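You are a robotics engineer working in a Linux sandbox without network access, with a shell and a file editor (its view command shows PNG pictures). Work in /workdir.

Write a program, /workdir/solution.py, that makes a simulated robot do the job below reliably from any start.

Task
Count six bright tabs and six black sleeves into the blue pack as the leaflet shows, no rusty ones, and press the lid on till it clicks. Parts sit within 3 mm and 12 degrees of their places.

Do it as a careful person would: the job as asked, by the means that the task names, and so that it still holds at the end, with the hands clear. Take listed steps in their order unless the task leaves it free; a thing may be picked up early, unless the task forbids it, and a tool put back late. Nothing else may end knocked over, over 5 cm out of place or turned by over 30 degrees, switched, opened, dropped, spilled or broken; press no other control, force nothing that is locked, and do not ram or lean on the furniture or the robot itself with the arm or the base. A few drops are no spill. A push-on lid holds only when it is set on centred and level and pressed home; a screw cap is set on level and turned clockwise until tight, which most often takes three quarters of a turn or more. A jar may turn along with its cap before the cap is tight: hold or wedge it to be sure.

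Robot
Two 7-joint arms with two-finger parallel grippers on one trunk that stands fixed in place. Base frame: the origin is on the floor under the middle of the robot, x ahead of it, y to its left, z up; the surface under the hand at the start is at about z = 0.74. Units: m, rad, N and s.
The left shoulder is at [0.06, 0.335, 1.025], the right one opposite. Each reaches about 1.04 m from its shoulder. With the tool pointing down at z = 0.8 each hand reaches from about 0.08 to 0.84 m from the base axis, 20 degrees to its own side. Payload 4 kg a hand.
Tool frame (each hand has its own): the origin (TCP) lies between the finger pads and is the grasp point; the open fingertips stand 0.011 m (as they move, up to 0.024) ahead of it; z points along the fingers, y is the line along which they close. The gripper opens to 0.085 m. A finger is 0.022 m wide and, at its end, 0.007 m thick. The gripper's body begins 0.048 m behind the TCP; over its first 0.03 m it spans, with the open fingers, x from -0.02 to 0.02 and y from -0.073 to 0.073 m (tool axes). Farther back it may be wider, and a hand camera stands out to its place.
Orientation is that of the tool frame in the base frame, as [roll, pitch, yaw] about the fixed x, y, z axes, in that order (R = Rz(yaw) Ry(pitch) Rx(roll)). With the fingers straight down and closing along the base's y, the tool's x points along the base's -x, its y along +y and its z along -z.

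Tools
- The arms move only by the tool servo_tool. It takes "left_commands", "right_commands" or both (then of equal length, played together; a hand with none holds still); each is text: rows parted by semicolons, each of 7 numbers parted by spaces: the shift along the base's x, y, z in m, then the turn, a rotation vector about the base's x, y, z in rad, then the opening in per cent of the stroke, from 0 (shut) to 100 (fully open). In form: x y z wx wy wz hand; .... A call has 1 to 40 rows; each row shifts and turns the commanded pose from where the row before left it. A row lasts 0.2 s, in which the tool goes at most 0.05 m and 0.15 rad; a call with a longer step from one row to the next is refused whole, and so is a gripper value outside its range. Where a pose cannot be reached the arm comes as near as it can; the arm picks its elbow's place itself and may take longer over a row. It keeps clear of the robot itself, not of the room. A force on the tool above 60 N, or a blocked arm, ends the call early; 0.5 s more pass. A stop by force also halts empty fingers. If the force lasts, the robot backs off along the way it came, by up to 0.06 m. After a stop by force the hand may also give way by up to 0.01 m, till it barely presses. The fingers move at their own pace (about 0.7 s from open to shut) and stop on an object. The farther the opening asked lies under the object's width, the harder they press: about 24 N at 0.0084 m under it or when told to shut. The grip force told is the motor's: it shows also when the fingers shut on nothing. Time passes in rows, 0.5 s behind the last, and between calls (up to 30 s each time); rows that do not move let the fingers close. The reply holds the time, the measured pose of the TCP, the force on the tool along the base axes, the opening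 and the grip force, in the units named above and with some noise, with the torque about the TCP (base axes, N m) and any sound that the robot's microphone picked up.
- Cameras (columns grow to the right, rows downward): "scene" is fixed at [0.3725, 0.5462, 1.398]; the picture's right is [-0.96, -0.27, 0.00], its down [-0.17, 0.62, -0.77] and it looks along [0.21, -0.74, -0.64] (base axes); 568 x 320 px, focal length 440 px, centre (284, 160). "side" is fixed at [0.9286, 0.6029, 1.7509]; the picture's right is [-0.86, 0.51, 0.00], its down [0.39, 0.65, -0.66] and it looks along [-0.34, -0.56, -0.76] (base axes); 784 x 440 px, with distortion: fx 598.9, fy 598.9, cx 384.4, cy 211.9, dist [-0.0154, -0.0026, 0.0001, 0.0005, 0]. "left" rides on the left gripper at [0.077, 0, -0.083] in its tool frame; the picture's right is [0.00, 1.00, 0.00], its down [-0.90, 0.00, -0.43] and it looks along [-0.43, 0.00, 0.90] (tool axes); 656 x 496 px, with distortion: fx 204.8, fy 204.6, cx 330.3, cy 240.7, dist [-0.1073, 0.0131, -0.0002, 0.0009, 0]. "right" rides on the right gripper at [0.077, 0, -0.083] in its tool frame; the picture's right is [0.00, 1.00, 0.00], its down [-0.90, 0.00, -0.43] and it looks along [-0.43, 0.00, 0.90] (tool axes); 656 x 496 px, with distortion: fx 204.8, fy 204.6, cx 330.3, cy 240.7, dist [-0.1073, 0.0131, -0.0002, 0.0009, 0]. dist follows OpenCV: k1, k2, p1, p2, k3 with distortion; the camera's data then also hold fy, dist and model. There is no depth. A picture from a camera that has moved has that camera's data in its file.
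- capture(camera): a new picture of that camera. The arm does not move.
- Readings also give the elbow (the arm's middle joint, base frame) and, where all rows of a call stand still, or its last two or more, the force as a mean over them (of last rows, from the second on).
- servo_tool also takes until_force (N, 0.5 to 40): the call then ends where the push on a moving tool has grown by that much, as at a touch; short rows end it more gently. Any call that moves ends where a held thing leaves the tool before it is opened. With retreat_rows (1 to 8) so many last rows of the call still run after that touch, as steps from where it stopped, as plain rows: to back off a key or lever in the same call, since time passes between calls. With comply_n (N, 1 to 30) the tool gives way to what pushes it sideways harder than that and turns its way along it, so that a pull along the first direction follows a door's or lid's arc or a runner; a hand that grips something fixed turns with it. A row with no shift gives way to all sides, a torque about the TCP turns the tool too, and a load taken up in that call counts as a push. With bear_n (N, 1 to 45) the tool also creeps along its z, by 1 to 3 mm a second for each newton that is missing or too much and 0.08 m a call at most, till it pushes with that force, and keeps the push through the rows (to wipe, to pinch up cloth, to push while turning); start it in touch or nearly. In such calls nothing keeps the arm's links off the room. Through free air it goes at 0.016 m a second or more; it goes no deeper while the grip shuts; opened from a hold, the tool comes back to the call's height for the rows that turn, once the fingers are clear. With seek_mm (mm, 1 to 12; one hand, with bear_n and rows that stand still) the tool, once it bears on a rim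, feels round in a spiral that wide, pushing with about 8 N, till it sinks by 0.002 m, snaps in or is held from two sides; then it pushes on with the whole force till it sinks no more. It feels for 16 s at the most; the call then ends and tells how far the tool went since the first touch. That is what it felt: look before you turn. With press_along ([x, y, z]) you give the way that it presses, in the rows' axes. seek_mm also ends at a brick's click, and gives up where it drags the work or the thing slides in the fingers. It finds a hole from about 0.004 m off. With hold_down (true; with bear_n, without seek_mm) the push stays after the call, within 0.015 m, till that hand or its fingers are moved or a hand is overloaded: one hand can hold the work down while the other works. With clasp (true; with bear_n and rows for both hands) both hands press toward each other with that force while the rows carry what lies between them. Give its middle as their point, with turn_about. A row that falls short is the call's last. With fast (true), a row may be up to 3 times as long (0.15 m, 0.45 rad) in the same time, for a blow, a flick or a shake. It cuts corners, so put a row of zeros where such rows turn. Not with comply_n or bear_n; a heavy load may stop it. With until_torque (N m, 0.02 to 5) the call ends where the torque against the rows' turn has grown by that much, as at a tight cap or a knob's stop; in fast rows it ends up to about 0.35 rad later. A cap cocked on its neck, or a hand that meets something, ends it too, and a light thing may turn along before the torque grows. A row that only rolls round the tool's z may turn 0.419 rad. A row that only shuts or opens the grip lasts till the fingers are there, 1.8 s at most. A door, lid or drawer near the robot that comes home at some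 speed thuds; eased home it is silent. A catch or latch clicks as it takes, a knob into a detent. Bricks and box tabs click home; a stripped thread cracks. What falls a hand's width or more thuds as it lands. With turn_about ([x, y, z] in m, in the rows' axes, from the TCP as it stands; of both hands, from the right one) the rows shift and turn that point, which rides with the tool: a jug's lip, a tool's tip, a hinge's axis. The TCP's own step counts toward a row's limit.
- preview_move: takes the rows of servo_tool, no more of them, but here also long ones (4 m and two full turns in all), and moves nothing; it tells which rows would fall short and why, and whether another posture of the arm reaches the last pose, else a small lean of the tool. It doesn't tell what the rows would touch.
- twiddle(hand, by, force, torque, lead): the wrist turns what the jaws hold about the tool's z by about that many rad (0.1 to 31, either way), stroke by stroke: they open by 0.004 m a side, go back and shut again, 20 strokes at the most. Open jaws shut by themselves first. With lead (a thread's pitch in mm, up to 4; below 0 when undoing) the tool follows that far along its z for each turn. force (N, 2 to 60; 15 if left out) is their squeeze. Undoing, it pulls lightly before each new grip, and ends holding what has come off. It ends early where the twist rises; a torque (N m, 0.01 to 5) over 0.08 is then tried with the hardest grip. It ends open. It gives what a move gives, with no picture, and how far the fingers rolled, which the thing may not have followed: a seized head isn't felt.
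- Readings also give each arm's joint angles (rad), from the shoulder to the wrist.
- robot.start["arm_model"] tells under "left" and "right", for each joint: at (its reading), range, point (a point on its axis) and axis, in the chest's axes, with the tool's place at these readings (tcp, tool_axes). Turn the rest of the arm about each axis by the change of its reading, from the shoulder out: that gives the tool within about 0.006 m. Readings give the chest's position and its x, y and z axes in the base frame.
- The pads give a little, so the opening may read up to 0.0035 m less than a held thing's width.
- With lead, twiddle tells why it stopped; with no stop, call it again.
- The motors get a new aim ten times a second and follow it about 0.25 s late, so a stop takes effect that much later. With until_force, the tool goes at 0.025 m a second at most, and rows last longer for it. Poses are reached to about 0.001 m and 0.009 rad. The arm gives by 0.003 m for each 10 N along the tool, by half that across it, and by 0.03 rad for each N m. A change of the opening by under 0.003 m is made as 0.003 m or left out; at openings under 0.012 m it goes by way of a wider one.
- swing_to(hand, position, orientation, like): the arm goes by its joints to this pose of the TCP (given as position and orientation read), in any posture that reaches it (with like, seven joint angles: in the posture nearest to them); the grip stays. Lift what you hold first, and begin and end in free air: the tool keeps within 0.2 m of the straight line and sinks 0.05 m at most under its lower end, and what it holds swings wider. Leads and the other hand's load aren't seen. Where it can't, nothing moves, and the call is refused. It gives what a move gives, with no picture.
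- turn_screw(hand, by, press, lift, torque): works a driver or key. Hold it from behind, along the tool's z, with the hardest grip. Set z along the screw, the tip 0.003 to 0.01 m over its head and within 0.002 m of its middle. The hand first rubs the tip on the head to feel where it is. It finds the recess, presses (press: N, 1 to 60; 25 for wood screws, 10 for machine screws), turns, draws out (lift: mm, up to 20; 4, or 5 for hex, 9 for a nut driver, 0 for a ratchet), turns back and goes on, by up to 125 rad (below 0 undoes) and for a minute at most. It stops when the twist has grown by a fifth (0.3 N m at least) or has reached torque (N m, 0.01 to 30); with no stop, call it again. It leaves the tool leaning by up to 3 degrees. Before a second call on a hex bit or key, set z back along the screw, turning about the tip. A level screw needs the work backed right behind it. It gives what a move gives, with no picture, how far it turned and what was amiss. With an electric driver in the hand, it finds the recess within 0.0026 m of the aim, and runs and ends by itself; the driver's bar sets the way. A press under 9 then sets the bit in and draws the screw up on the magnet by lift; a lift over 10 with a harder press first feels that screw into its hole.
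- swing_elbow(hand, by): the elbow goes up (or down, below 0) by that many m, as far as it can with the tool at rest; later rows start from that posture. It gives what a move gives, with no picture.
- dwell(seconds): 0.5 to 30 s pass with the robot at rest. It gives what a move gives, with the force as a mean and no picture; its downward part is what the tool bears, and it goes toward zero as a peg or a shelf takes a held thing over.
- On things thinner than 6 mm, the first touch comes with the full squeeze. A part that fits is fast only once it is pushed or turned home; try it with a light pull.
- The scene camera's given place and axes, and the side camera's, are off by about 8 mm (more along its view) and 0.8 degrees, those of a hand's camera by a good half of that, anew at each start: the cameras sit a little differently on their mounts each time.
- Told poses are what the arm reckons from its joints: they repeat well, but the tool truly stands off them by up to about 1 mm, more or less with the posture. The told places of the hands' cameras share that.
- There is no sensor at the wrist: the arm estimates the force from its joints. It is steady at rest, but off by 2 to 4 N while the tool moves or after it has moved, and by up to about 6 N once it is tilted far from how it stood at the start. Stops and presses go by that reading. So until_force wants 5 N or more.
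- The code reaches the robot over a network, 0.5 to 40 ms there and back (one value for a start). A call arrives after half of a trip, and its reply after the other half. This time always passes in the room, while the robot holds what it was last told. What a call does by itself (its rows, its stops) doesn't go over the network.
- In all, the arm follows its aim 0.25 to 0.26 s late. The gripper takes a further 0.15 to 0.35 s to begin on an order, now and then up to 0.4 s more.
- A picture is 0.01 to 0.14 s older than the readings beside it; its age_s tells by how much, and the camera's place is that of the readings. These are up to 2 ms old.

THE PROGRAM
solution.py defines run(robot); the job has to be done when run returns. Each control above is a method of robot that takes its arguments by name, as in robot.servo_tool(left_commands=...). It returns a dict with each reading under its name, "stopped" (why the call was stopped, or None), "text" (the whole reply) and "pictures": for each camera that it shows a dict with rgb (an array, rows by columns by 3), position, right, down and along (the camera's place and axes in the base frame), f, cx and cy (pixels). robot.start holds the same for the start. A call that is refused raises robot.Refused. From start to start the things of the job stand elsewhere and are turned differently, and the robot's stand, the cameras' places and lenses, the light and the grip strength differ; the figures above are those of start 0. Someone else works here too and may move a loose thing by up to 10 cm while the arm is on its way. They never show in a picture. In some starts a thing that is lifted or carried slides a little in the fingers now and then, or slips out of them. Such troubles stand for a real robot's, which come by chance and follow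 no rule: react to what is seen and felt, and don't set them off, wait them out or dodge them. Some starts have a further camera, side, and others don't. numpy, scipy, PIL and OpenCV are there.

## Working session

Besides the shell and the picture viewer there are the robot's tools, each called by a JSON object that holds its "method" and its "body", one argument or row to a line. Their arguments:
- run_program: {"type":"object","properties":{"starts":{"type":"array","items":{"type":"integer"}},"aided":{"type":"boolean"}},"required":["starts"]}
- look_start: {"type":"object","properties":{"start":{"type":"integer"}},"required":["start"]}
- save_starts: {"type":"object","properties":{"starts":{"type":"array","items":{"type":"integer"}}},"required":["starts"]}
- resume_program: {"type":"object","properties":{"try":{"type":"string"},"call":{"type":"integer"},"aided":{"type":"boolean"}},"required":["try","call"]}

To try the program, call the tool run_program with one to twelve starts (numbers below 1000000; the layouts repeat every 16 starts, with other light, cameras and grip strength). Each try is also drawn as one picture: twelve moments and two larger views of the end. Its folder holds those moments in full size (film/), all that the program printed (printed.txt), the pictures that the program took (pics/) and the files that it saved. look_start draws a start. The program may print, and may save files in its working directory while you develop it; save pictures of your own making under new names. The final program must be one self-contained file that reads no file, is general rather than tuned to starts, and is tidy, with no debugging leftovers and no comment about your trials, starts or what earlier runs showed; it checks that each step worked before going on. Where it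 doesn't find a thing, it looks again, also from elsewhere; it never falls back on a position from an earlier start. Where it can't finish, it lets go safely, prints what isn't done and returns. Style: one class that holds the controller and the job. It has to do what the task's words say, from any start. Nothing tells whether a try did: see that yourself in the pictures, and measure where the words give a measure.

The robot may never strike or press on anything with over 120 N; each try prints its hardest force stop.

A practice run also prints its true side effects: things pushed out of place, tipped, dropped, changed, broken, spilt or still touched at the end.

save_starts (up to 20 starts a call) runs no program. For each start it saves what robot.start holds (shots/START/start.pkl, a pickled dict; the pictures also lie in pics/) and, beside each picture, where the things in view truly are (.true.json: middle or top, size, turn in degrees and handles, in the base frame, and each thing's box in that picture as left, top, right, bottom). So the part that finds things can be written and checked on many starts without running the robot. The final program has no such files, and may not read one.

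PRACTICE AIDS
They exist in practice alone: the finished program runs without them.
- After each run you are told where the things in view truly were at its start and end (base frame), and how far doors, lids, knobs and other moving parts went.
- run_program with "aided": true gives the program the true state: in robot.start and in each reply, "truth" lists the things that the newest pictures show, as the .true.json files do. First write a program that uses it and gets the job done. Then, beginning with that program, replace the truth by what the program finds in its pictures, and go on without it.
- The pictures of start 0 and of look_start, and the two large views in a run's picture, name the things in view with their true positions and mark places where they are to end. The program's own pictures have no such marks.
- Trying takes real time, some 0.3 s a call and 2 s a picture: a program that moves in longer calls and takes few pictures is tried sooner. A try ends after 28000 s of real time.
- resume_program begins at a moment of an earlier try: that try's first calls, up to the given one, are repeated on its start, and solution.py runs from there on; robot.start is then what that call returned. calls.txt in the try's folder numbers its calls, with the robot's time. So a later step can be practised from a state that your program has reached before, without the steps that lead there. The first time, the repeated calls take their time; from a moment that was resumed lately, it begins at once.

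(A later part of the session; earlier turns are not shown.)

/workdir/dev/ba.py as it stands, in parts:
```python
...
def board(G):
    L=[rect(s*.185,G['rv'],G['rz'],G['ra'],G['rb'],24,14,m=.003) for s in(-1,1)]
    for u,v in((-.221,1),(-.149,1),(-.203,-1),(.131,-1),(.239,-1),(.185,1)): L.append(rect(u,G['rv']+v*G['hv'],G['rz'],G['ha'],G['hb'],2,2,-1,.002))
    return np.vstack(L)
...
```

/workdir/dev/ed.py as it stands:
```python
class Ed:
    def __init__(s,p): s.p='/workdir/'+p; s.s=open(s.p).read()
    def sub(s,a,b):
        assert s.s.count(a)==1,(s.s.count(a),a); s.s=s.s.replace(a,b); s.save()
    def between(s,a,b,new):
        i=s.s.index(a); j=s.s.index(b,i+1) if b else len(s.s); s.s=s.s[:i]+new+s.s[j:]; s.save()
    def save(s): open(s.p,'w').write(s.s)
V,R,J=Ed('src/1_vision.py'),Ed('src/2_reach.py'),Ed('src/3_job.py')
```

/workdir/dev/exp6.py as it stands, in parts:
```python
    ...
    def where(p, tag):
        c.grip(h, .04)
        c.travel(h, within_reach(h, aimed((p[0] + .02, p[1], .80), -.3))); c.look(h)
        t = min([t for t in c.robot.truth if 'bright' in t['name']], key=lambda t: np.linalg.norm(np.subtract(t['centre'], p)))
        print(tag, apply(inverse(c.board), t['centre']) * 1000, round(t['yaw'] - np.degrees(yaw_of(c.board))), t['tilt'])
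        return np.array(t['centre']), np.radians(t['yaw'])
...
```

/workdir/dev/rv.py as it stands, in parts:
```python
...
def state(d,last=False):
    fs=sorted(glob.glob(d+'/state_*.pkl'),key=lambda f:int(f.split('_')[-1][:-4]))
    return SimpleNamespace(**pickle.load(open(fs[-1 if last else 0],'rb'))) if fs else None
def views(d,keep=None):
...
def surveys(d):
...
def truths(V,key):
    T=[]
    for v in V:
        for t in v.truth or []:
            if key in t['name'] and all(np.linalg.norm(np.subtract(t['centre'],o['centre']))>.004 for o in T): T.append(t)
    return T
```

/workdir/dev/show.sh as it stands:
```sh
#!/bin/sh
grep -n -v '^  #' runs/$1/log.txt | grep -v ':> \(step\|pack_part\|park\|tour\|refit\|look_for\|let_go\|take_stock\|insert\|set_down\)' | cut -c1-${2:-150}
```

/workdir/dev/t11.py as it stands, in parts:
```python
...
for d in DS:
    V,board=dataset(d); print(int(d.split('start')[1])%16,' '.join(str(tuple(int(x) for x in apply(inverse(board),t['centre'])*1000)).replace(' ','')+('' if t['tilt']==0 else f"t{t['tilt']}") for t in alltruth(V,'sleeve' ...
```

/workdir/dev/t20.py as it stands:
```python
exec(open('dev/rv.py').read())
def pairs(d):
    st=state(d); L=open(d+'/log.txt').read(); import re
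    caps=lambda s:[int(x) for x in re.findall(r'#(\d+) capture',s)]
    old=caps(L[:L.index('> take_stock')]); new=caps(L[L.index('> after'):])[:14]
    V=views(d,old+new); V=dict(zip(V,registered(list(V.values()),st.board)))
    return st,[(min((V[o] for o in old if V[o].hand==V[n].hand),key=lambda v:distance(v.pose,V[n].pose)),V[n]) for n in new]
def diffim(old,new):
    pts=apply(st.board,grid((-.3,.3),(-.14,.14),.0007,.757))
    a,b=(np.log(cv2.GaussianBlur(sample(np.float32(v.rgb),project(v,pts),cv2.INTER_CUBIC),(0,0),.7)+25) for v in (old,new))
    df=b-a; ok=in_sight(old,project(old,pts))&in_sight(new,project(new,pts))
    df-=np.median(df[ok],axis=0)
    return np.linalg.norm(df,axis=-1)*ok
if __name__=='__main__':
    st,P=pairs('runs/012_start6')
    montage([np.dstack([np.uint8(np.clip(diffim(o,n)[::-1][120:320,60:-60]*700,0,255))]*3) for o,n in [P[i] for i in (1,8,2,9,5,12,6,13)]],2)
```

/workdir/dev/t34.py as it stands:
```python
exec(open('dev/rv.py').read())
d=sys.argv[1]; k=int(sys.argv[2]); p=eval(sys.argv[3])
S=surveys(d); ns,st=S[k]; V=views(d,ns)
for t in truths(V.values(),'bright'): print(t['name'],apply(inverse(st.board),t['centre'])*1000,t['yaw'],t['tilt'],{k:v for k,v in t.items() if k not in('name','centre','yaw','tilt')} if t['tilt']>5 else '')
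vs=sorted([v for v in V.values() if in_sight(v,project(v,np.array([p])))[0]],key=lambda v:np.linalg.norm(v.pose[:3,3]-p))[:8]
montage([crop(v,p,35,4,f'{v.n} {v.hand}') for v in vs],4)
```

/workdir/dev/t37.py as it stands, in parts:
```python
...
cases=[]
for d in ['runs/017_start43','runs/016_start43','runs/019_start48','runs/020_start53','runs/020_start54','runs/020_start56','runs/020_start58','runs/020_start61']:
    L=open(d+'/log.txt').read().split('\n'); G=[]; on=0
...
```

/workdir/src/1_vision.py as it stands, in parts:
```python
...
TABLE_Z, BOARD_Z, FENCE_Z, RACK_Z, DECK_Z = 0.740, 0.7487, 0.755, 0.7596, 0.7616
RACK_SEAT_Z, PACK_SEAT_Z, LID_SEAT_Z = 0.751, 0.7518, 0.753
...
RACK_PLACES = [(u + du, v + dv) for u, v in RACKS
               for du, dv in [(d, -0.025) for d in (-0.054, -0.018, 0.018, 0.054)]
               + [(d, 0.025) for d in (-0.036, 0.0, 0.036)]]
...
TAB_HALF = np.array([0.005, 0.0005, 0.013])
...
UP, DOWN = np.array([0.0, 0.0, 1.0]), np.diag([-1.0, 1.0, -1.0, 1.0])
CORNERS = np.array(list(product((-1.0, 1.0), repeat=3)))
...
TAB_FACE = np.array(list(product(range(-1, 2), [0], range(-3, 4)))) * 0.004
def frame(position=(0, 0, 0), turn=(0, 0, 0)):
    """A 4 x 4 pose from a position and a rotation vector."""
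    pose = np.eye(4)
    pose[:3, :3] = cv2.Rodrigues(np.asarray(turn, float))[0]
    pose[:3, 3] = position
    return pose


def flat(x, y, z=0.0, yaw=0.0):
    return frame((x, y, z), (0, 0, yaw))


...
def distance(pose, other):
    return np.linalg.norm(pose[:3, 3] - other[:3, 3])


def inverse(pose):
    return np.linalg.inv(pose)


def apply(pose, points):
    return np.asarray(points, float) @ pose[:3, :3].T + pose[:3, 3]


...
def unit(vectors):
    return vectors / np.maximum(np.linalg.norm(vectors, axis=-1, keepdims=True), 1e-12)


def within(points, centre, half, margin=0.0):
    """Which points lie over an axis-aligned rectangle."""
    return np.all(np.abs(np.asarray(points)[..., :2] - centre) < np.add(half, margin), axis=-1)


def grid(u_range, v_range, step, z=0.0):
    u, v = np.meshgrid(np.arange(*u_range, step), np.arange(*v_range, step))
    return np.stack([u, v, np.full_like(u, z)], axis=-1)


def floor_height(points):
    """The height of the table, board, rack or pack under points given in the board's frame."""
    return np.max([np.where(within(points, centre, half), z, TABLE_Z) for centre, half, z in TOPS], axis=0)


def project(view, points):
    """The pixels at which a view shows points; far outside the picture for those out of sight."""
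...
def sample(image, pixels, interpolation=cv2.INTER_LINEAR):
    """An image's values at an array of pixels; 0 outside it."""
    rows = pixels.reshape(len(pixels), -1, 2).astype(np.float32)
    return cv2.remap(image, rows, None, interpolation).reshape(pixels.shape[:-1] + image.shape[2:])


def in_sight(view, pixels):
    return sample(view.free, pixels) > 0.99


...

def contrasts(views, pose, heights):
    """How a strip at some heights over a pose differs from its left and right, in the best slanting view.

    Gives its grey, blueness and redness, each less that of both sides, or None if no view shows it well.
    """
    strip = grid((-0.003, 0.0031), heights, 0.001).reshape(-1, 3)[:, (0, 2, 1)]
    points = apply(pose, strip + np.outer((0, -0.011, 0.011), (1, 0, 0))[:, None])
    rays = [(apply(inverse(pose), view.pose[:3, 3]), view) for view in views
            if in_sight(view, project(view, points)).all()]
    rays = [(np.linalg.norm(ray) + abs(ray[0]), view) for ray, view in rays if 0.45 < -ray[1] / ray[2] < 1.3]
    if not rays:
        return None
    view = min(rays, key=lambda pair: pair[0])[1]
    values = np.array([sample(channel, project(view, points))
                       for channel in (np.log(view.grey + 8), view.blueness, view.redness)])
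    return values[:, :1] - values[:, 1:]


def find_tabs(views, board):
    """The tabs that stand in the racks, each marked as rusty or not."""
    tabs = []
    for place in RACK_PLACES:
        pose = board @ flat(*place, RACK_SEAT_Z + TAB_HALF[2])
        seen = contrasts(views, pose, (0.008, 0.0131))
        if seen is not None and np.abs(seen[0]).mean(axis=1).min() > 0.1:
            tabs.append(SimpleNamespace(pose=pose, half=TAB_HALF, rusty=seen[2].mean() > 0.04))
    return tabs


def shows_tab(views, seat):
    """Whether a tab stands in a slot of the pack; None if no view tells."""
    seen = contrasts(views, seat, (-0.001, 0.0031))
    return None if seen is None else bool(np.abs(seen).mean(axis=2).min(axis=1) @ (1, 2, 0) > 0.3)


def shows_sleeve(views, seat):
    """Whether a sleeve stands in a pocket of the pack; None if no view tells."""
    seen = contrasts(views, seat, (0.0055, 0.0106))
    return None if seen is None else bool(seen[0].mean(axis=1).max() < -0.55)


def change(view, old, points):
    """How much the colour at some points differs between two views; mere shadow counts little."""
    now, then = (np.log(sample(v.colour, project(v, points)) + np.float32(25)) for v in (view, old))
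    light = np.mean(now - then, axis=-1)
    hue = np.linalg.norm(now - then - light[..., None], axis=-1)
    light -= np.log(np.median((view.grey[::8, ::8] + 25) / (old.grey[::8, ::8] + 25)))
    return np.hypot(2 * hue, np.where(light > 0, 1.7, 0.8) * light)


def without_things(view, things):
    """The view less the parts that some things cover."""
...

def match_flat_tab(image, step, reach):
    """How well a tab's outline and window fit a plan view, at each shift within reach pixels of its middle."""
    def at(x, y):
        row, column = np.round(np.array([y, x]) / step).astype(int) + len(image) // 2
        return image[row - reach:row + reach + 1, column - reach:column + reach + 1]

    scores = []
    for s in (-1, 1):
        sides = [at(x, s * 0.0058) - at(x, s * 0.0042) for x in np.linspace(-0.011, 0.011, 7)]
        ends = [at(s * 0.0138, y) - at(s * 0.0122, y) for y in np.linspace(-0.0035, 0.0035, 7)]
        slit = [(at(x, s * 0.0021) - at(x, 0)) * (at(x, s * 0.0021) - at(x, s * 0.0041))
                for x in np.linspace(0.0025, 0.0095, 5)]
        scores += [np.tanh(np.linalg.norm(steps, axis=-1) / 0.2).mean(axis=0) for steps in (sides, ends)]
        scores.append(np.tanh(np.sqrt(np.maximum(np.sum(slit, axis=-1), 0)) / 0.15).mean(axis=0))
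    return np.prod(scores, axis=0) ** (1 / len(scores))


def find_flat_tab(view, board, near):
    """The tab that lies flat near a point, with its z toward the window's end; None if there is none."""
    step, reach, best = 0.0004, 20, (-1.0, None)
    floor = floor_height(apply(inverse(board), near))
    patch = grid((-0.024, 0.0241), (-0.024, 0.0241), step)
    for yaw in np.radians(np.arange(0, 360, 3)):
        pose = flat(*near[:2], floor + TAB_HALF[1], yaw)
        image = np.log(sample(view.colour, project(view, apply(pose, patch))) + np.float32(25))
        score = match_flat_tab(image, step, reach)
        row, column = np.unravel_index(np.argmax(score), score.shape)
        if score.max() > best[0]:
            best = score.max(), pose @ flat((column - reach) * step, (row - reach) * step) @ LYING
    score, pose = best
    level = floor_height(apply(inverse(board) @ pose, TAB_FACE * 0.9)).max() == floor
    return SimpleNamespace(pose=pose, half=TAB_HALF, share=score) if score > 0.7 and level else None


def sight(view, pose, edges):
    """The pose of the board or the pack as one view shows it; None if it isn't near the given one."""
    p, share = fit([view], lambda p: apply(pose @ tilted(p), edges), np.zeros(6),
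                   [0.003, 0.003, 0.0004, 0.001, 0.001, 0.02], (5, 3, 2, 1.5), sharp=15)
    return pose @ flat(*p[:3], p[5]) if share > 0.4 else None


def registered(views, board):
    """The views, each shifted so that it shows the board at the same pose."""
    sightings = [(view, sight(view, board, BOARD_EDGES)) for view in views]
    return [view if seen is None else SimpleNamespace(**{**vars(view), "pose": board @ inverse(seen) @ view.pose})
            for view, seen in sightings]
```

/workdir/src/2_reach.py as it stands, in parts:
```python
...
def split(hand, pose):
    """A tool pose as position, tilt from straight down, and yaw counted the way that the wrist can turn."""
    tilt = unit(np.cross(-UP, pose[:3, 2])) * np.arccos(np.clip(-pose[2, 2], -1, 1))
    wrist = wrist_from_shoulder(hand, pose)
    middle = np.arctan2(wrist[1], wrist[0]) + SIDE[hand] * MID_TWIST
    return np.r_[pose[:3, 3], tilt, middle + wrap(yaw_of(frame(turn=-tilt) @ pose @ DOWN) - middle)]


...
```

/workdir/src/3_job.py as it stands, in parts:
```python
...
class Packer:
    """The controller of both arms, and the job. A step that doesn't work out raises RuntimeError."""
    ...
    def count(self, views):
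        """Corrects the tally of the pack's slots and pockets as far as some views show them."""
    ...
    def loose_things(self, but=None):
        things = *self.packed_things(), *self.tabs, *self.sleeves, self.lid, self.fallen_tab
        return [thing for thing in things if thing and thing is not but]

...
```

```bash
cd /workdir && sh dev/show.sh 020_start51 400 | sed 's/\(= stock [a-zA-Z]* [01]*\).* fallen/\1 fallen/' | grep -v '= left' | cut -c1-100 | sed -n '1,22p'; grep -h -B2 'left the tool' runs/020_start{51,61}/log.txt | cut -c1-140; python3 dev/t34.py runs/020_start51 2 "[0.608,0.132,0.76]" | grep size
```

```text
52:= stock bRbbbbRb 000000000000 fallen None
56:> pick right cost0.5 lean0/0 (203.2,-35.5,764.2,y-0 s0.00)
74:= packed (12.0,-16.6,765,y0,t0)
78:> pick right cost0.8 lean0/0 (167.1,-35.5,763.9,y-0 s0.00)
96:= packed (35.0,-16.2,765,y0,t0)
100:> pick right cost0.9 lean0/0 (221.1,14.5,763.9,y-0 s0.00)
121:= packed (60.0,-16.9,765,y-1,t0)
127:> pick left cost1.0 lean0/0 (-239.7,-34.8,764.3,y-0 s0.00)
135:!! step a part slipped from the fingers
180:= stock bRbbR 000111000000 fallen None
186:> pick left cost1.0 lean0/0 (-239.7,-34.8,764.4,y-0 s0.00)
207:= packed (-11.0,-16.9,765,y-1,t0)
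211:> pick left cost0.8 lean0/0 (-131.6,-34.5,764.2,y-0 s0.00)
222:!! step a part slipped from the fingers
267:= stock RbbR 001111000000 fallen None
273:> pick left cost1.0 lean0/0 (-131.6,-34.8,764.1,y-0 s0.00)
278:!! step the fingers found nothing to hold
323:= stock RbbR 001111000000 fallen None
327:> pick right cost1.9 lean0/0 (-130.9,-34.9,764.3,y0 s0.00)
333:!! step the fingers found nothing to hold
378:= stock RbbR 001111000000 fallen None
385:> pick left cost1.6 lean0/0 (-185.7,15.3,764.6,y-0 s0.00)
> pack_part left cost1.0 lean0/0 (-239.7,-34.8,764.3,y-0 s0.00)
> insert left cost1.0 lean0/0 (-239.7,-34.8,764.3,y-0 s0.00)
  #93 servo l t=155.8 [0.5863, 0.2463, 0.8106] F [-0.6, 0.7, -0.6] gap 0.0 30.7  stopped in row 5 (left hand): the held thing left the tool 
--
> insert left cost0.8 lean0/0 (-131.6,-34.5,764.2,y-0 s0.00)
  #155 servo l t=241.3 [0.5898, 0.1387, 0.8094] F [-1.2, -0.4, -0.3] gap 0.0008 30.0   
  #156 servo l t=242.7 [0.6071, 0.0563, 0.8314] F [-2.3, -0.2, 0.9] gap 0.0 29.7  stopped in row 4 (left hand): the held thing left the tool
--
> pack_part left cost1.0 lean0/0 (-130.2,-35.3,764.2,y0 s0.00)
> insert left cost1.0 lean0/0 (-130.2,-35.3,764.2,y0 s0.00)
  #110 servo l t=184.1 [0.6176, 0.124, 0.8102] F [0.1, -0.5, -1.8] gap 0.0 32.0  stopped in row 5 (left hand): the held thing left the tool 
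bright steel tab [-125.08  -16.78  760.  ] -89.0 90 {'size': [0.01, 0.001, 0.026], 'foot_top_z': [0.76, 0.761]}
```

View /workdir/dev/a.png

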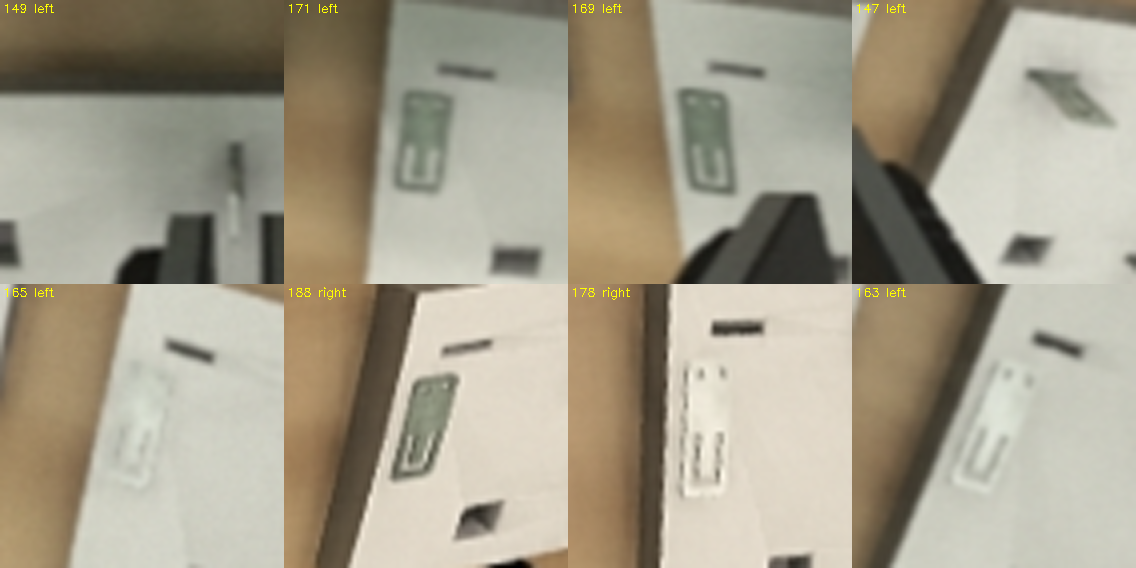

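```bash
cd /workdir
cat dev/t21.py | head -40; ls -d runs/012*; grep -h '> fallen' runs/012*/log.txt | cut -c10-40 | tr '\n' ' '
```

```text
exec(open('dev/t20.py').read().split("if __name__")[0])
ims=[]
for d in sorted(glob.glob('runs/012_start*')):
    st,P=pairs(d); s0=state(d); sl=state(d,True); B=st.board
    known=list(s0.tabs)+[SimpleNamespace(pose=sl.pack@flat(COLUMNS[i],SLOT_V,PACK_SEAT_Z+.013),half=TAB_HALF) for i in np.flatnonzero(sl.slots)]
    cs=calls_in(d,'fallen'); V=views(d,[n for n,_ in cs]); T=[(n,eval(tag[tag.index('{'):]),tag.split()[2]) for n,tag in cs]
    for k in range(4):
        t0=time.time(); f=find_fallen_tab([n for o,n in P],[o for o,n in P],B,known)
        if not f: break
        known.append(f); n,t,tag=min(T,key=lambda t:np.linalg.norm(t[1]['centre']-f.pose[:3,3])); L=inverse(B)@f.pose; e=(L[:3,3]-apply(inverse(B),t['centre']))*1000
        print(d[-2:],f's{f.share:.2f}',tag if np.abs(e).max()<12 else (L[:3,3]*1000).round(),e.round(1),f'nz {abs(L[2,1]):.2f} h {(t["foot_top_z"][1]-t["foot_top_z"][0])*1000:.0f}/{2000*np.abs(L[2,:3])@TAB_HALF:.0f}',round(time.time()-t0))
        if np.abs(e).max()<12: ims.append((f,V[n],t,B,tag))
for f,v,t,B,tag in ims: v.blueness=v.redness=None
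pickle.dump(ims,open('dev/fallen.cache','wb'))
runs/012_start1
runs/012_start10
runs/012_start2
runs/012_start5
runs/012_start6
runs/012_start9
(100,-10,749,y263,t90) {'name': (-62,-18,767,y106,t90) {'name': (96,-22,754,y90,t109) {'name':  (101,-22,753,y93,t108) {'name': (136,14,760,y0,t90) {'name': 'b (-105,-36,749,y0,t90) {'name':  (-117,-16,760,y0,t90) {'name':  (-74,-27,769,y0,t48) {'name': ' (-33,-33,762,y-23,t90) {'name': (188,-46,760,y0,t90) {'name': ' (100,-17,754,y269,t90) {'name': (-95,2,749,y193,t90) {'name': ' (-82,3,751,y180,t90) {'name': ' (98,-39,749,y0,t90) {'name': 'b (105,-6,760,y0,t60) {'name': 'b (-102,-18,754,y87,t90) {'name': (-43,-16,767,y239,t90) {'name': (158,-47,760,y0,t90) {'name': ' (43,-8,762,y91,t90) {'name': 'b (99,-26,758,y0,t71) {'name': 'b (116,-9,760,y0,t90) {'name': 'b 
```

```bash
cd /workdir && cat > /tmp/e.py <<'E'
exec(open('/workdir/dev/ed.py').read())
V.between("def change(view, old, points):","def match_flat_tab",'''def without_things(view, things, margin=0.0015):
    """The view less the parts that some things cover."""
    free = view.free.copy()
    for thing in things:
        pixels = project(view, apply(thing.pose, CORNERS * (thing.half + margin)))
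        if pixels.max() > 0:
            cv2.fillConvexPoly(free, cv2.convexHull(pixels[pixels[:, 0] > -500].round().astype(np.int32)), 0)
    return SimpleNamespace(**{**vars(view), "free": free})


def novelty(view, old, board, gone):
    """A picture of what is new (1) since an older view from the same place; shadows and small shifts aren't.

    Where things have gone since, the view is compared with its own surroundings instead.
    """
    points = apply(board, grid((-0.3, 0.3), (-0.15, 0.15), 0.02, FENCE_Z).reshape(-1, 3))
    points = points[in_sight(view, project(view, points)) & in_sight(old, project(old, points))]
    warp, _ = cv2.estimateAffine2D(project(old, points), project(view, points))
    then = cv2.warpAffine(old.colour, warp, view.free.shape[::-1], borderMode=cv2.BORDER_REPLICATE)
    then = np.where(without_things(view, gone, 0.005).free[..., None] > 0, then, cv2.medianBlur(view.colour, 41))
    now, then = np.log(view.colour + np.float32(25)), np.log(then + np.float32(25))
    then += cv2.medianBlur(np.uint8(np.clip(128.5 + 200 * (now - then), 0, 255)), 51) / 200 - 0.64
    excess = now - np.clip(now, cv2.erode(then, None, iterations=2), cv2.dilate(then, None, iterations=2))
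    light = excess.mean(axis=-1)
    hue = np.linalg.norm(excess - light[..., None], axis=-1)
    return np.clip(np.hypot(2 * hue, np.where(light > 0, 1.7, 0.8) * light) / 0.2 - 0.25, 0, 1).astype(np.float32)


def find_fallen_tabs(views, first, board, things):
    """Rough poses of tabs that would explain what is new since the first views, the likeliest first."""
    gone = [old for old in first.things if all(distance(old.pose, thing.pose) > 0.004 for thing in things)]
    news = [(without_things(view, things), novelty(view, old, board, gone)) for view in views for old in first.views
            if np.abs(view.told - old.told).max() < 0.025]

    def evidence(points, normals):
        """For each view, how much patches at some points speak for a tab (above 0) or against one."""
        for view, new in news:
            ray, pixels = view.pose[:3, 3] - points, project(view, points)
            size = (0.15 / np.linalg.norm(ray, axis=-1)) ** 2 * (0.15 + np.abs(np.sum(unit(ray) * normals, axis=-1)))
            yield size * in_sight(view, pixels) * (sample(new, pixels) - 0.35)

    def rate(trials):
        turns = Rotation.from_euler("ZXY", trials[:, 3:]).as_matrix()
        points = trials[:, None, :3] + TAB_FACE @ turns.transpose(0, 2, 1)
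        aloft = np.min(points[..., 2] - floor_height(points), axis=1)
        each = np.mean(list(evidence(apply(board, points), turns[:, None, :, 1] @ board[:3, :3].T)), axis=-1)
        return np.maximum(each, 0.3 * each).sum(axis=0) - 100 * np.maximum(np.abs(aloft - 0.0005) - 0.001, 0)

    plan = grid((-0.33, 0.33), (-0.2, 0.14), 0.002)
    plan[..., 2] = floor_height(plan) + 0.003
    score = cv2.GaussianBlur(sum(np.maximum(each, 0) for each in evidence(apply(board, plan), UP)), (0, 0), 2.5)
    random, tabs = np.random.default_rng(0), []
    for _ in range(4):
        place, fits = plan[np.unravel_index(np.argmax(score), score.shape)], []
        score[within(plan, place[:2], (0.02, 0.02))] = 0
        for height, lie, spin in ((-0.0025, np.pi / 2, 0), (0.002, 0, np.pi / 2), (0.005, 0, 0)):
            spread = np.array([0.004, 0.004, 0.002, 0.5, 0.2, 0.3])
            trials = np.r_[place + UP * height, 0, lie, spin] + random.normal(size=(1200, 6)) * spread * (1, 1, 1, 6, 1, 1)
            for scale in 0.8 ** np.arange(3, 14):
                best = trials[np.argsort(-rate(trials))[:20]]
                trials = np.r_[best, np.repeat(best, 12, axis=0) + random.normal(size=(240, 6)) * spread * scale]
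            fits.append((rate(best)[0], best[0]))
        share, p = max(fits, key=lambda found: found[0])
        pose = board @ frame(p[:3], Rotation.from_euler("ZXY", p[3:]).as_rotvec())
        tabs.append(SimpleNamespace(pose=pose, half=TAB_HALF, share=share))
    return sorted((tab for tab in tabs if tab.share > 0.05), key=lambda tab: -tab.share)


''')
E
python3 /tmp/e.py; head -20 dev/t20.py; cat > dev/t39.py <<'E'
exec(open('dev/t20.py').read().split("if __name__")[0])
def report(d,F,T,B,t0):
    print(d,'%.0fs'%(time.time()-t0),len(T),'fallen')
    for f in F:
        t=min(T,key=lambda t:np.linalg.norm(t['centre']-f.pose[:3,3])); L=inverse(B)@f.pose; c=apply(inverse(B),t['centre']); e=(L[:3,3]-c)*1000
        print(f'  s{f.share:.2f}',*((c*1000).round(),f"t{t['tilt']}",e.round(1),f'nz {abs(L[2,1]):.2f} h {(t["foot_top_z"][1]-t["foot_top_z"][0])*1000:.0f}/{2000*np.abs(L[2,:3])@TAB_HALF:.0f}') if np.abs(e).max()<12 else ('FALSE',(L[:3,3]*1000).round()))
for d,k in (('runs/019_start48',1),('runs/019_start48',2),('runs/020_start51',2)):
    S=surveys(d); s0=S[0][1]; ns,st=S[k]; V=views(d,S[0][0]+ns[-19:]); B=st.board
    c=Packer.__new__(Packer); vars(c).update(vars(s0)); c.fallen_tab=None; first=SimpleNamespace(things=c.loose_things(),views=registered([V[n] for n in S[0][0][1:]],B))
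    vars(c).update(vars(st)); c.fallen_tab=None; vs=registered([V[n] for n in ns[-19:]],B)
    T=truths(vs[-14:],'bright'); c.tabs=[t for t in c.tabs if t.rusty or any(np.linalg.norm(x['centre']-t.pose[:3,3])<.003 for x in T)]
    t0=time.time(); report(d,find_fallen_tabs(vs,first,B,c.loose_things()),[t for t in T if t['tilt']>12],B,t0)
for d in sorted(glob.glob('runs/012_start*')):
    st,P=pairs(d); s0=state(d); sl=state(d,True); B=st.board
    T=truths([n for o,n in P],'tab')
    things=[SimpleNamespace(pose=flat(*t['centre'],np.radians(t['yaw'])),half=TAB_HALF) for t in T if t['tilt']<=12]
    first=SimpleNamespace(things=s0.tabs,views=[o for o,n in P])
    t0=time.time(); report(d,find_fallen_tabs([n for o,n in P],first,B,things),[t for t in T if t['tilt']>12],B,t0)
E
python3 dev/t39.py
```

```text
exec(open('dev/rv.py').read())
def pairs(d):
    st=state(d); L=open(d+'/log.txt').read(); import re
    caps=lambda s:[int(x) for x in re.findall(r'#(\d+) capture',s)]
    old=caps(L[:L.index('> take_stock')]); new=caps(L[L.index('> after'):])[:14]
    V=views(d,old+new); V=dict(zip(V,registered(list(V.values()),st.board)))
    return st,[(min((V[o] for o in old if V[o].hand==V[n].hand),key=lambda v:distance(v.pose,V[n].pose)),V[n]) for n in new]
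def diffim(old,new):
    pts=apply(st.board,grid((-.3,.3),(-.14,.14),.0007,.757))
    a,b=(np.log(cv2.GaussianBlur(sample(np.float32(v.rgb),project(v,pts),cv2.INTER_CUBIC),(0,0),.7)+25) for v in (old,new))
    df=b-a; ok=in_sight(old,project(old,pts))&in_sight(new,project(new,pts))
    df-=np.median(df[ok],axis=0)
    return np.linalg.norm(df,axis=-1)*ok
if __name__=='__main__':
    st,P=pairs('runs/012_start6')
    montage([np.dstack([np.uint8(np.clip(diffim(o,n)[::-1][120:320,60:-60]*700,0,255))]*3) for o,n in [P[i] for i in (1,8,2,9,5,12,6,13)]],2)
runs/019_start48 4s 1 fallen
  s0.90 [194. -36. 765.] t90 [-0.5  0.8 -1.2] nz 0.08 h 10/11
  s0.90 [194. -36. 765.] t90 [-0.5  0.5 -1.1] nz 0.12 h 10/10
  s0.86 [194. -36. 765.] t90 [-0.5  0.6 -1.1] nz 0.31 h 10/10
  s0.08 FALSE [-124.  -39.  764.]
runs/019_start48 4s 1 fallen
  s1.04 FALSE [  85. -111.  750.]
  s0.86 FALSE [129.  32. 752.]
  s0.81 [194. -36. 765.] t90 [-0.1  0.7 -1.5] nz 0.02 h 10/11
  s0.15 FALSE [-121.  -39.  771.]
runs/020_start51 4s 1 fallen
  s0.76 [-125.  -17.  760.] t90 [0.6 0.3 0.5] nz 1.00 h 1/2
  s0.59 [-125.  -17.  760.] t90 [  4.  -11.9   0.8] nz 0.99 h 1/5
  s0.11 FALSE [-248.  -34.  769.]
runs/012_start1 4s 5 fallen
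  s2.83 [101. -22. 753.] t108 [-2.1  5.  -3. ] nz 1.00 h 9/3
  s1.30 [136.  14. 760.] t90 [ 0.  -0.9  0.5] nz 1.00 h 1/2
  s0.69 [-62. -18. 767.] t90 [ 2.2  1.3 -3.5] nz 0.99 h 10/5
  s0.07 FALSE [-131.  -41.  769.]
runs/012_start10 4s 2 fallen
  s1.94 [-105.  -36.  749.] t90 [-0.2 -0.2  0.1] nz 1.00 h 1/1
  s0.93 [-105.  -36.  749.] t90 [-1.4 -2.3  7.2] nz 0.88 h 1/14
  s0.39 [-117.  -16.  760.] t90 [-0.7  0.2  0.5] nz 1.00 h 1/1
  s0.11 FALSE [164. -41. 770.]
runs/012_start2 3s 4 fallen
  s3.85 [-33. -33. 762.] t90 [-0.3 -0.9  1.6] nz 0.99 h 1/4
  s1.21 [100. -17. 754.] t90 [-0.6  0.4 -1.7] nz 0.97 h 10/8
  s1.03 [188. -46. 760.] t90 [-0.  -0.1  0.1] nz 1.00 h 1/1
  s0.53 [-74. -27. 769.] t48 [ 2.   0.2 -1.9] nz 0.00 h 26/22
runs/012_start5 3s 4 fallen
  s1.98 [ 98. -39. 749.] t90 [-0.3  0.5  0.3] nz 1.00 h 1/2
  s1.86 [-82.   3. 751.] t90 [-5.1 -1.8  0.3] nz 0.99 h 4/5
  s1.83 [-82.   3. 751.] t90 [-4.9 -1.6  0.1] nz 0.86 h 4/6
  s0.82 [105.  -6. 760.] t60 [-0.6 -0.1 -0.8] nz 0.10 h 22/22
runs/012_start6 4s 4 fallen
  s1.76 [-43. -16. 767.] t90 [-0.3 -0.4 -0.8] nz 0.20 h 10/11
  s1.32 [ 43.  -8. 762.] t90 [ 0.3 -0.6 -0.9] nz 1.00 h 1/1
  s1.05 [158. -47. 760.] t90 [-0.  -0.   0.7] nz 1.00 h 1/2
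  s0.30 [-102.  -18.  754.] t90 [0.9 0.  1.4] nz 0.27 h 10/13
runs/012_start9 3s 2 fallen
  s0.86 [116.  -9. 760.] t90 [ 0.  -0.2  0.9] nz 1.00 h 1/2
  s0.71 [ 99. -26. 758.] t71 [ 2.6  2.9 -5.6] nz 0.98 h 18/6
  s0.37 FALSE [-185.   14.  772.]
  s0.20 FALSE [-124.  -40.  759.]
```

```bash
cd /workdir && cat > /tmp/e.py <<'E'
exec(open('/workdir/dev/ed.py').read())
V.between("def novelty(view, old, board, gone):","def find_fallen_tabs",'''def change(picture, reference):
    """Where a picture differs (1) from another; soft shadows and shifts by a pixel or two don't count."""
    now, then = np.log(picture + np.float32(25)), np.log(reference + np.float32(25))
    then += cv2.medianBlur(np.uint8(np.clip(128.5 + 200 * (now - then), 0, 255)), 51) / 200 - 0.64
    excess = now - np.clip(now, cv2.erode(then, None, iterations=2), cv2.dilate(then, None, iterations=2))
    light = excess.mean(axis=-1)
    hue = np.linalg.norm(excess - light[..., None], axis=-1)
    return np.float32(np.clip(np.hypot(2 * hue, np.where(light > 0, 1.7, 0.8) * light) / 0.2 - 0.25, 0, 1))


def novelty(view, old, board, gone):
    """What is new since an older view from the same place; where things have gone, it must also stand out."""
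    points = apply(board, grid((-0.3, 0.3), (-0.15, 0.15), 0.02, FENCE_Z).reshape(-1, 3))
    points = points[in_sight(view, project(view, points)) & in_sight(old, project(old, points))]
    warp = np.linalg.lstsq(np.c_[project(old, points), np.ones(len(points))], project(view, points), rcond=None)[0]
    new = change(view.colour, cv2.warpAffine(old.colour, warp.T, view.free.shape[::-1]))
    standing_out = change(view.colour, cv2.medianBlur(view.colour, 41))
    return np.minimum(new, np.maximum(standing_out, without_things(view, gone, 0.008).free))


''')
V.between("def contrasts(views, pose, heights):","def without_things",'''def contrasts(views, pose, heights):
    """How a strip at some heights over a pose differs from its left and right, in the slanting views.

    Gives for each such view, the best first, its grey, blueness and redness, each less that of both sides.
    """
    strip = grid((-0.003, 0.0031), heights, 0.001).reshape(-1, 3)[:, (0, 2, 1)]
    points = apply(pose, strip + np.outer((0, -0.011, 0.011), (1, 0, 0))[:, None])
    rays = [(apply(inverse(pose), view.pose[:3, 3]), view) for view in views]
    results = []
    for ray, view in sorted(rays, key=lambda pair: np.linalg.norm(pair[0]) + abs(pair[0][0])):
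        pixels = project(view, points)
        if 0.45 < -ray[1] / ray[2] < 1.3 and in_sight(view, pixels).all():
            values = np.array([sample(image, pixels) for image in (np.log(view.grey + 8), view.blueness, view.redness)])
            results.append(values[:, :1] - values[:, 1:])
    return results


def find_tabs(views, board):
    """The tabs that stand in the racks, each marked as rusty or not."""
    tabs = []
    for place in RACK_PLACES:
        pose = board @ flat(*place, RACK_SEAT_Z + TAB_HALF[2])
        seen = contrasts(views, pose, (0.008, 0.0131))
        if seen and np.abs(seen[0][0]).mean(axis=1).min() > 0.1:
            tabs.append(SimpleNamespace(pose=pose, half=TAB_HALF, rusty=seen[0][2].mean() > 0.04))
    return tabs


def shows_tab(views, seat):
    """Whether a tab stands in a slot of the pack; None if no view tells."""
    seen = contrasts(views, seat, (-0.001, 0.0031))
    return bool(np.abs(seen[0]).mean(axis=2).min(axis=1) @ (1, 2, 0) > 0.3) if seen else None


def shows_sleeve(views, seat):
    """Whether a sleeve stands in a pocket of the pack; None if no view tells."""
    seen = contrasts(views, seat, (0.0055, 0.0106))
    return bool(seen[0][0].mean(axis=1).max() < -0.55) if seen else None


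''')
E
python3 /tmp/e.py; python3 dev/t39.py | grep -v '^  s.*nz' | tr '\n' ' '; cat > dev/t40.py <<'E'
exec(open('dev/rv.py').read())
def feat(vs,B,place): return np.array([np.abs(s[0]).mean(axis=1).min() for s in contrasts(vs,B@flat(*place,RACK_SEAT_Z+.013),(0.008,.0131))][:3])
d='runs/020_start51'; ns,st=surveys(d)[2]; V=views(d,ns[-16:]); print('\nfalse',feat(registered(list(V.values()),st.board),st.board,RACK_PLACES[3]))
for n in (171,169,165,188,178,163):
    src=open('src/1_vision.py').read(); exec(src[src.index('def find_flat_tab'):src.index('def sight')].replace('> 0.7 and level','> 0'))
    f=find_flat_tab(V[n],st.board,np.array([.608,.132,.76])); print(n,'%.2f'%f.share,f.pose[:3,3]*1000,f.pose[:3,2])
R=[]
for d in sorted(glob.glob('runs/020*')):
    ns,st=surveys(d)[0]; vs=registered(list(views(d,ns[1:]).values()),st.board)
    R.append([np.r_[feat(vs,st.board,apply(inverse(st.board),t.pose[:3,3])[:2]),-1,-1][:2] for t in st.tabs])
print(np.min(R,axis=0).T)
E
python3 dev/t40.py
```

```text
runs/019_start48 5s 1 fallen runs/019_start48 4s 1 fallen   s0.20 FALSE [  4. 101. 749.]   s0.18 FALSE [ 21. 102. 749.]   s0.08 FALSE [  81. -106.  760.] runs/020_start51 5s 1 fallen   s0.08 FALSE [-76. -32. 760.] runs/012_start1 4s 5 fallen runs/012_start10 4s 2 fallen runs/012_start2 4s 4 fallen runs/012_start5 4s 4 fallen runs/012_start6 4s 4 fallen runs/012_start9 4s 2 fallen   s0.25 FALSE [ -41. -200.  742.] 
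false [0.16 0.06 0.02]
171 0.88 [608.44 131.22 760.1 ] [1.   0.05 0.  ]
169 0.93 [608.4 131.6 760.1] [1. 0. 0.]
165 0.34 [607.46 126.83 760.1 ] [ 0.99 -0.1   0.  ]
188 0.90 [608.44 131.22 760.1 ] [1.   0.05 0.  ]
178 0.62 [609.6 125.2 760.1] [1. 0. 0.]
163 0.54 [609.1 126.2 760.1] [0.78 0.63 0.  ]
[[ 0.13  0.65  0.2   0.25  0.13  0.15  0.55  0.26]
 [-1.    0.61  0.06  0.22  0.17  0.23  0.6   0.22]]
```

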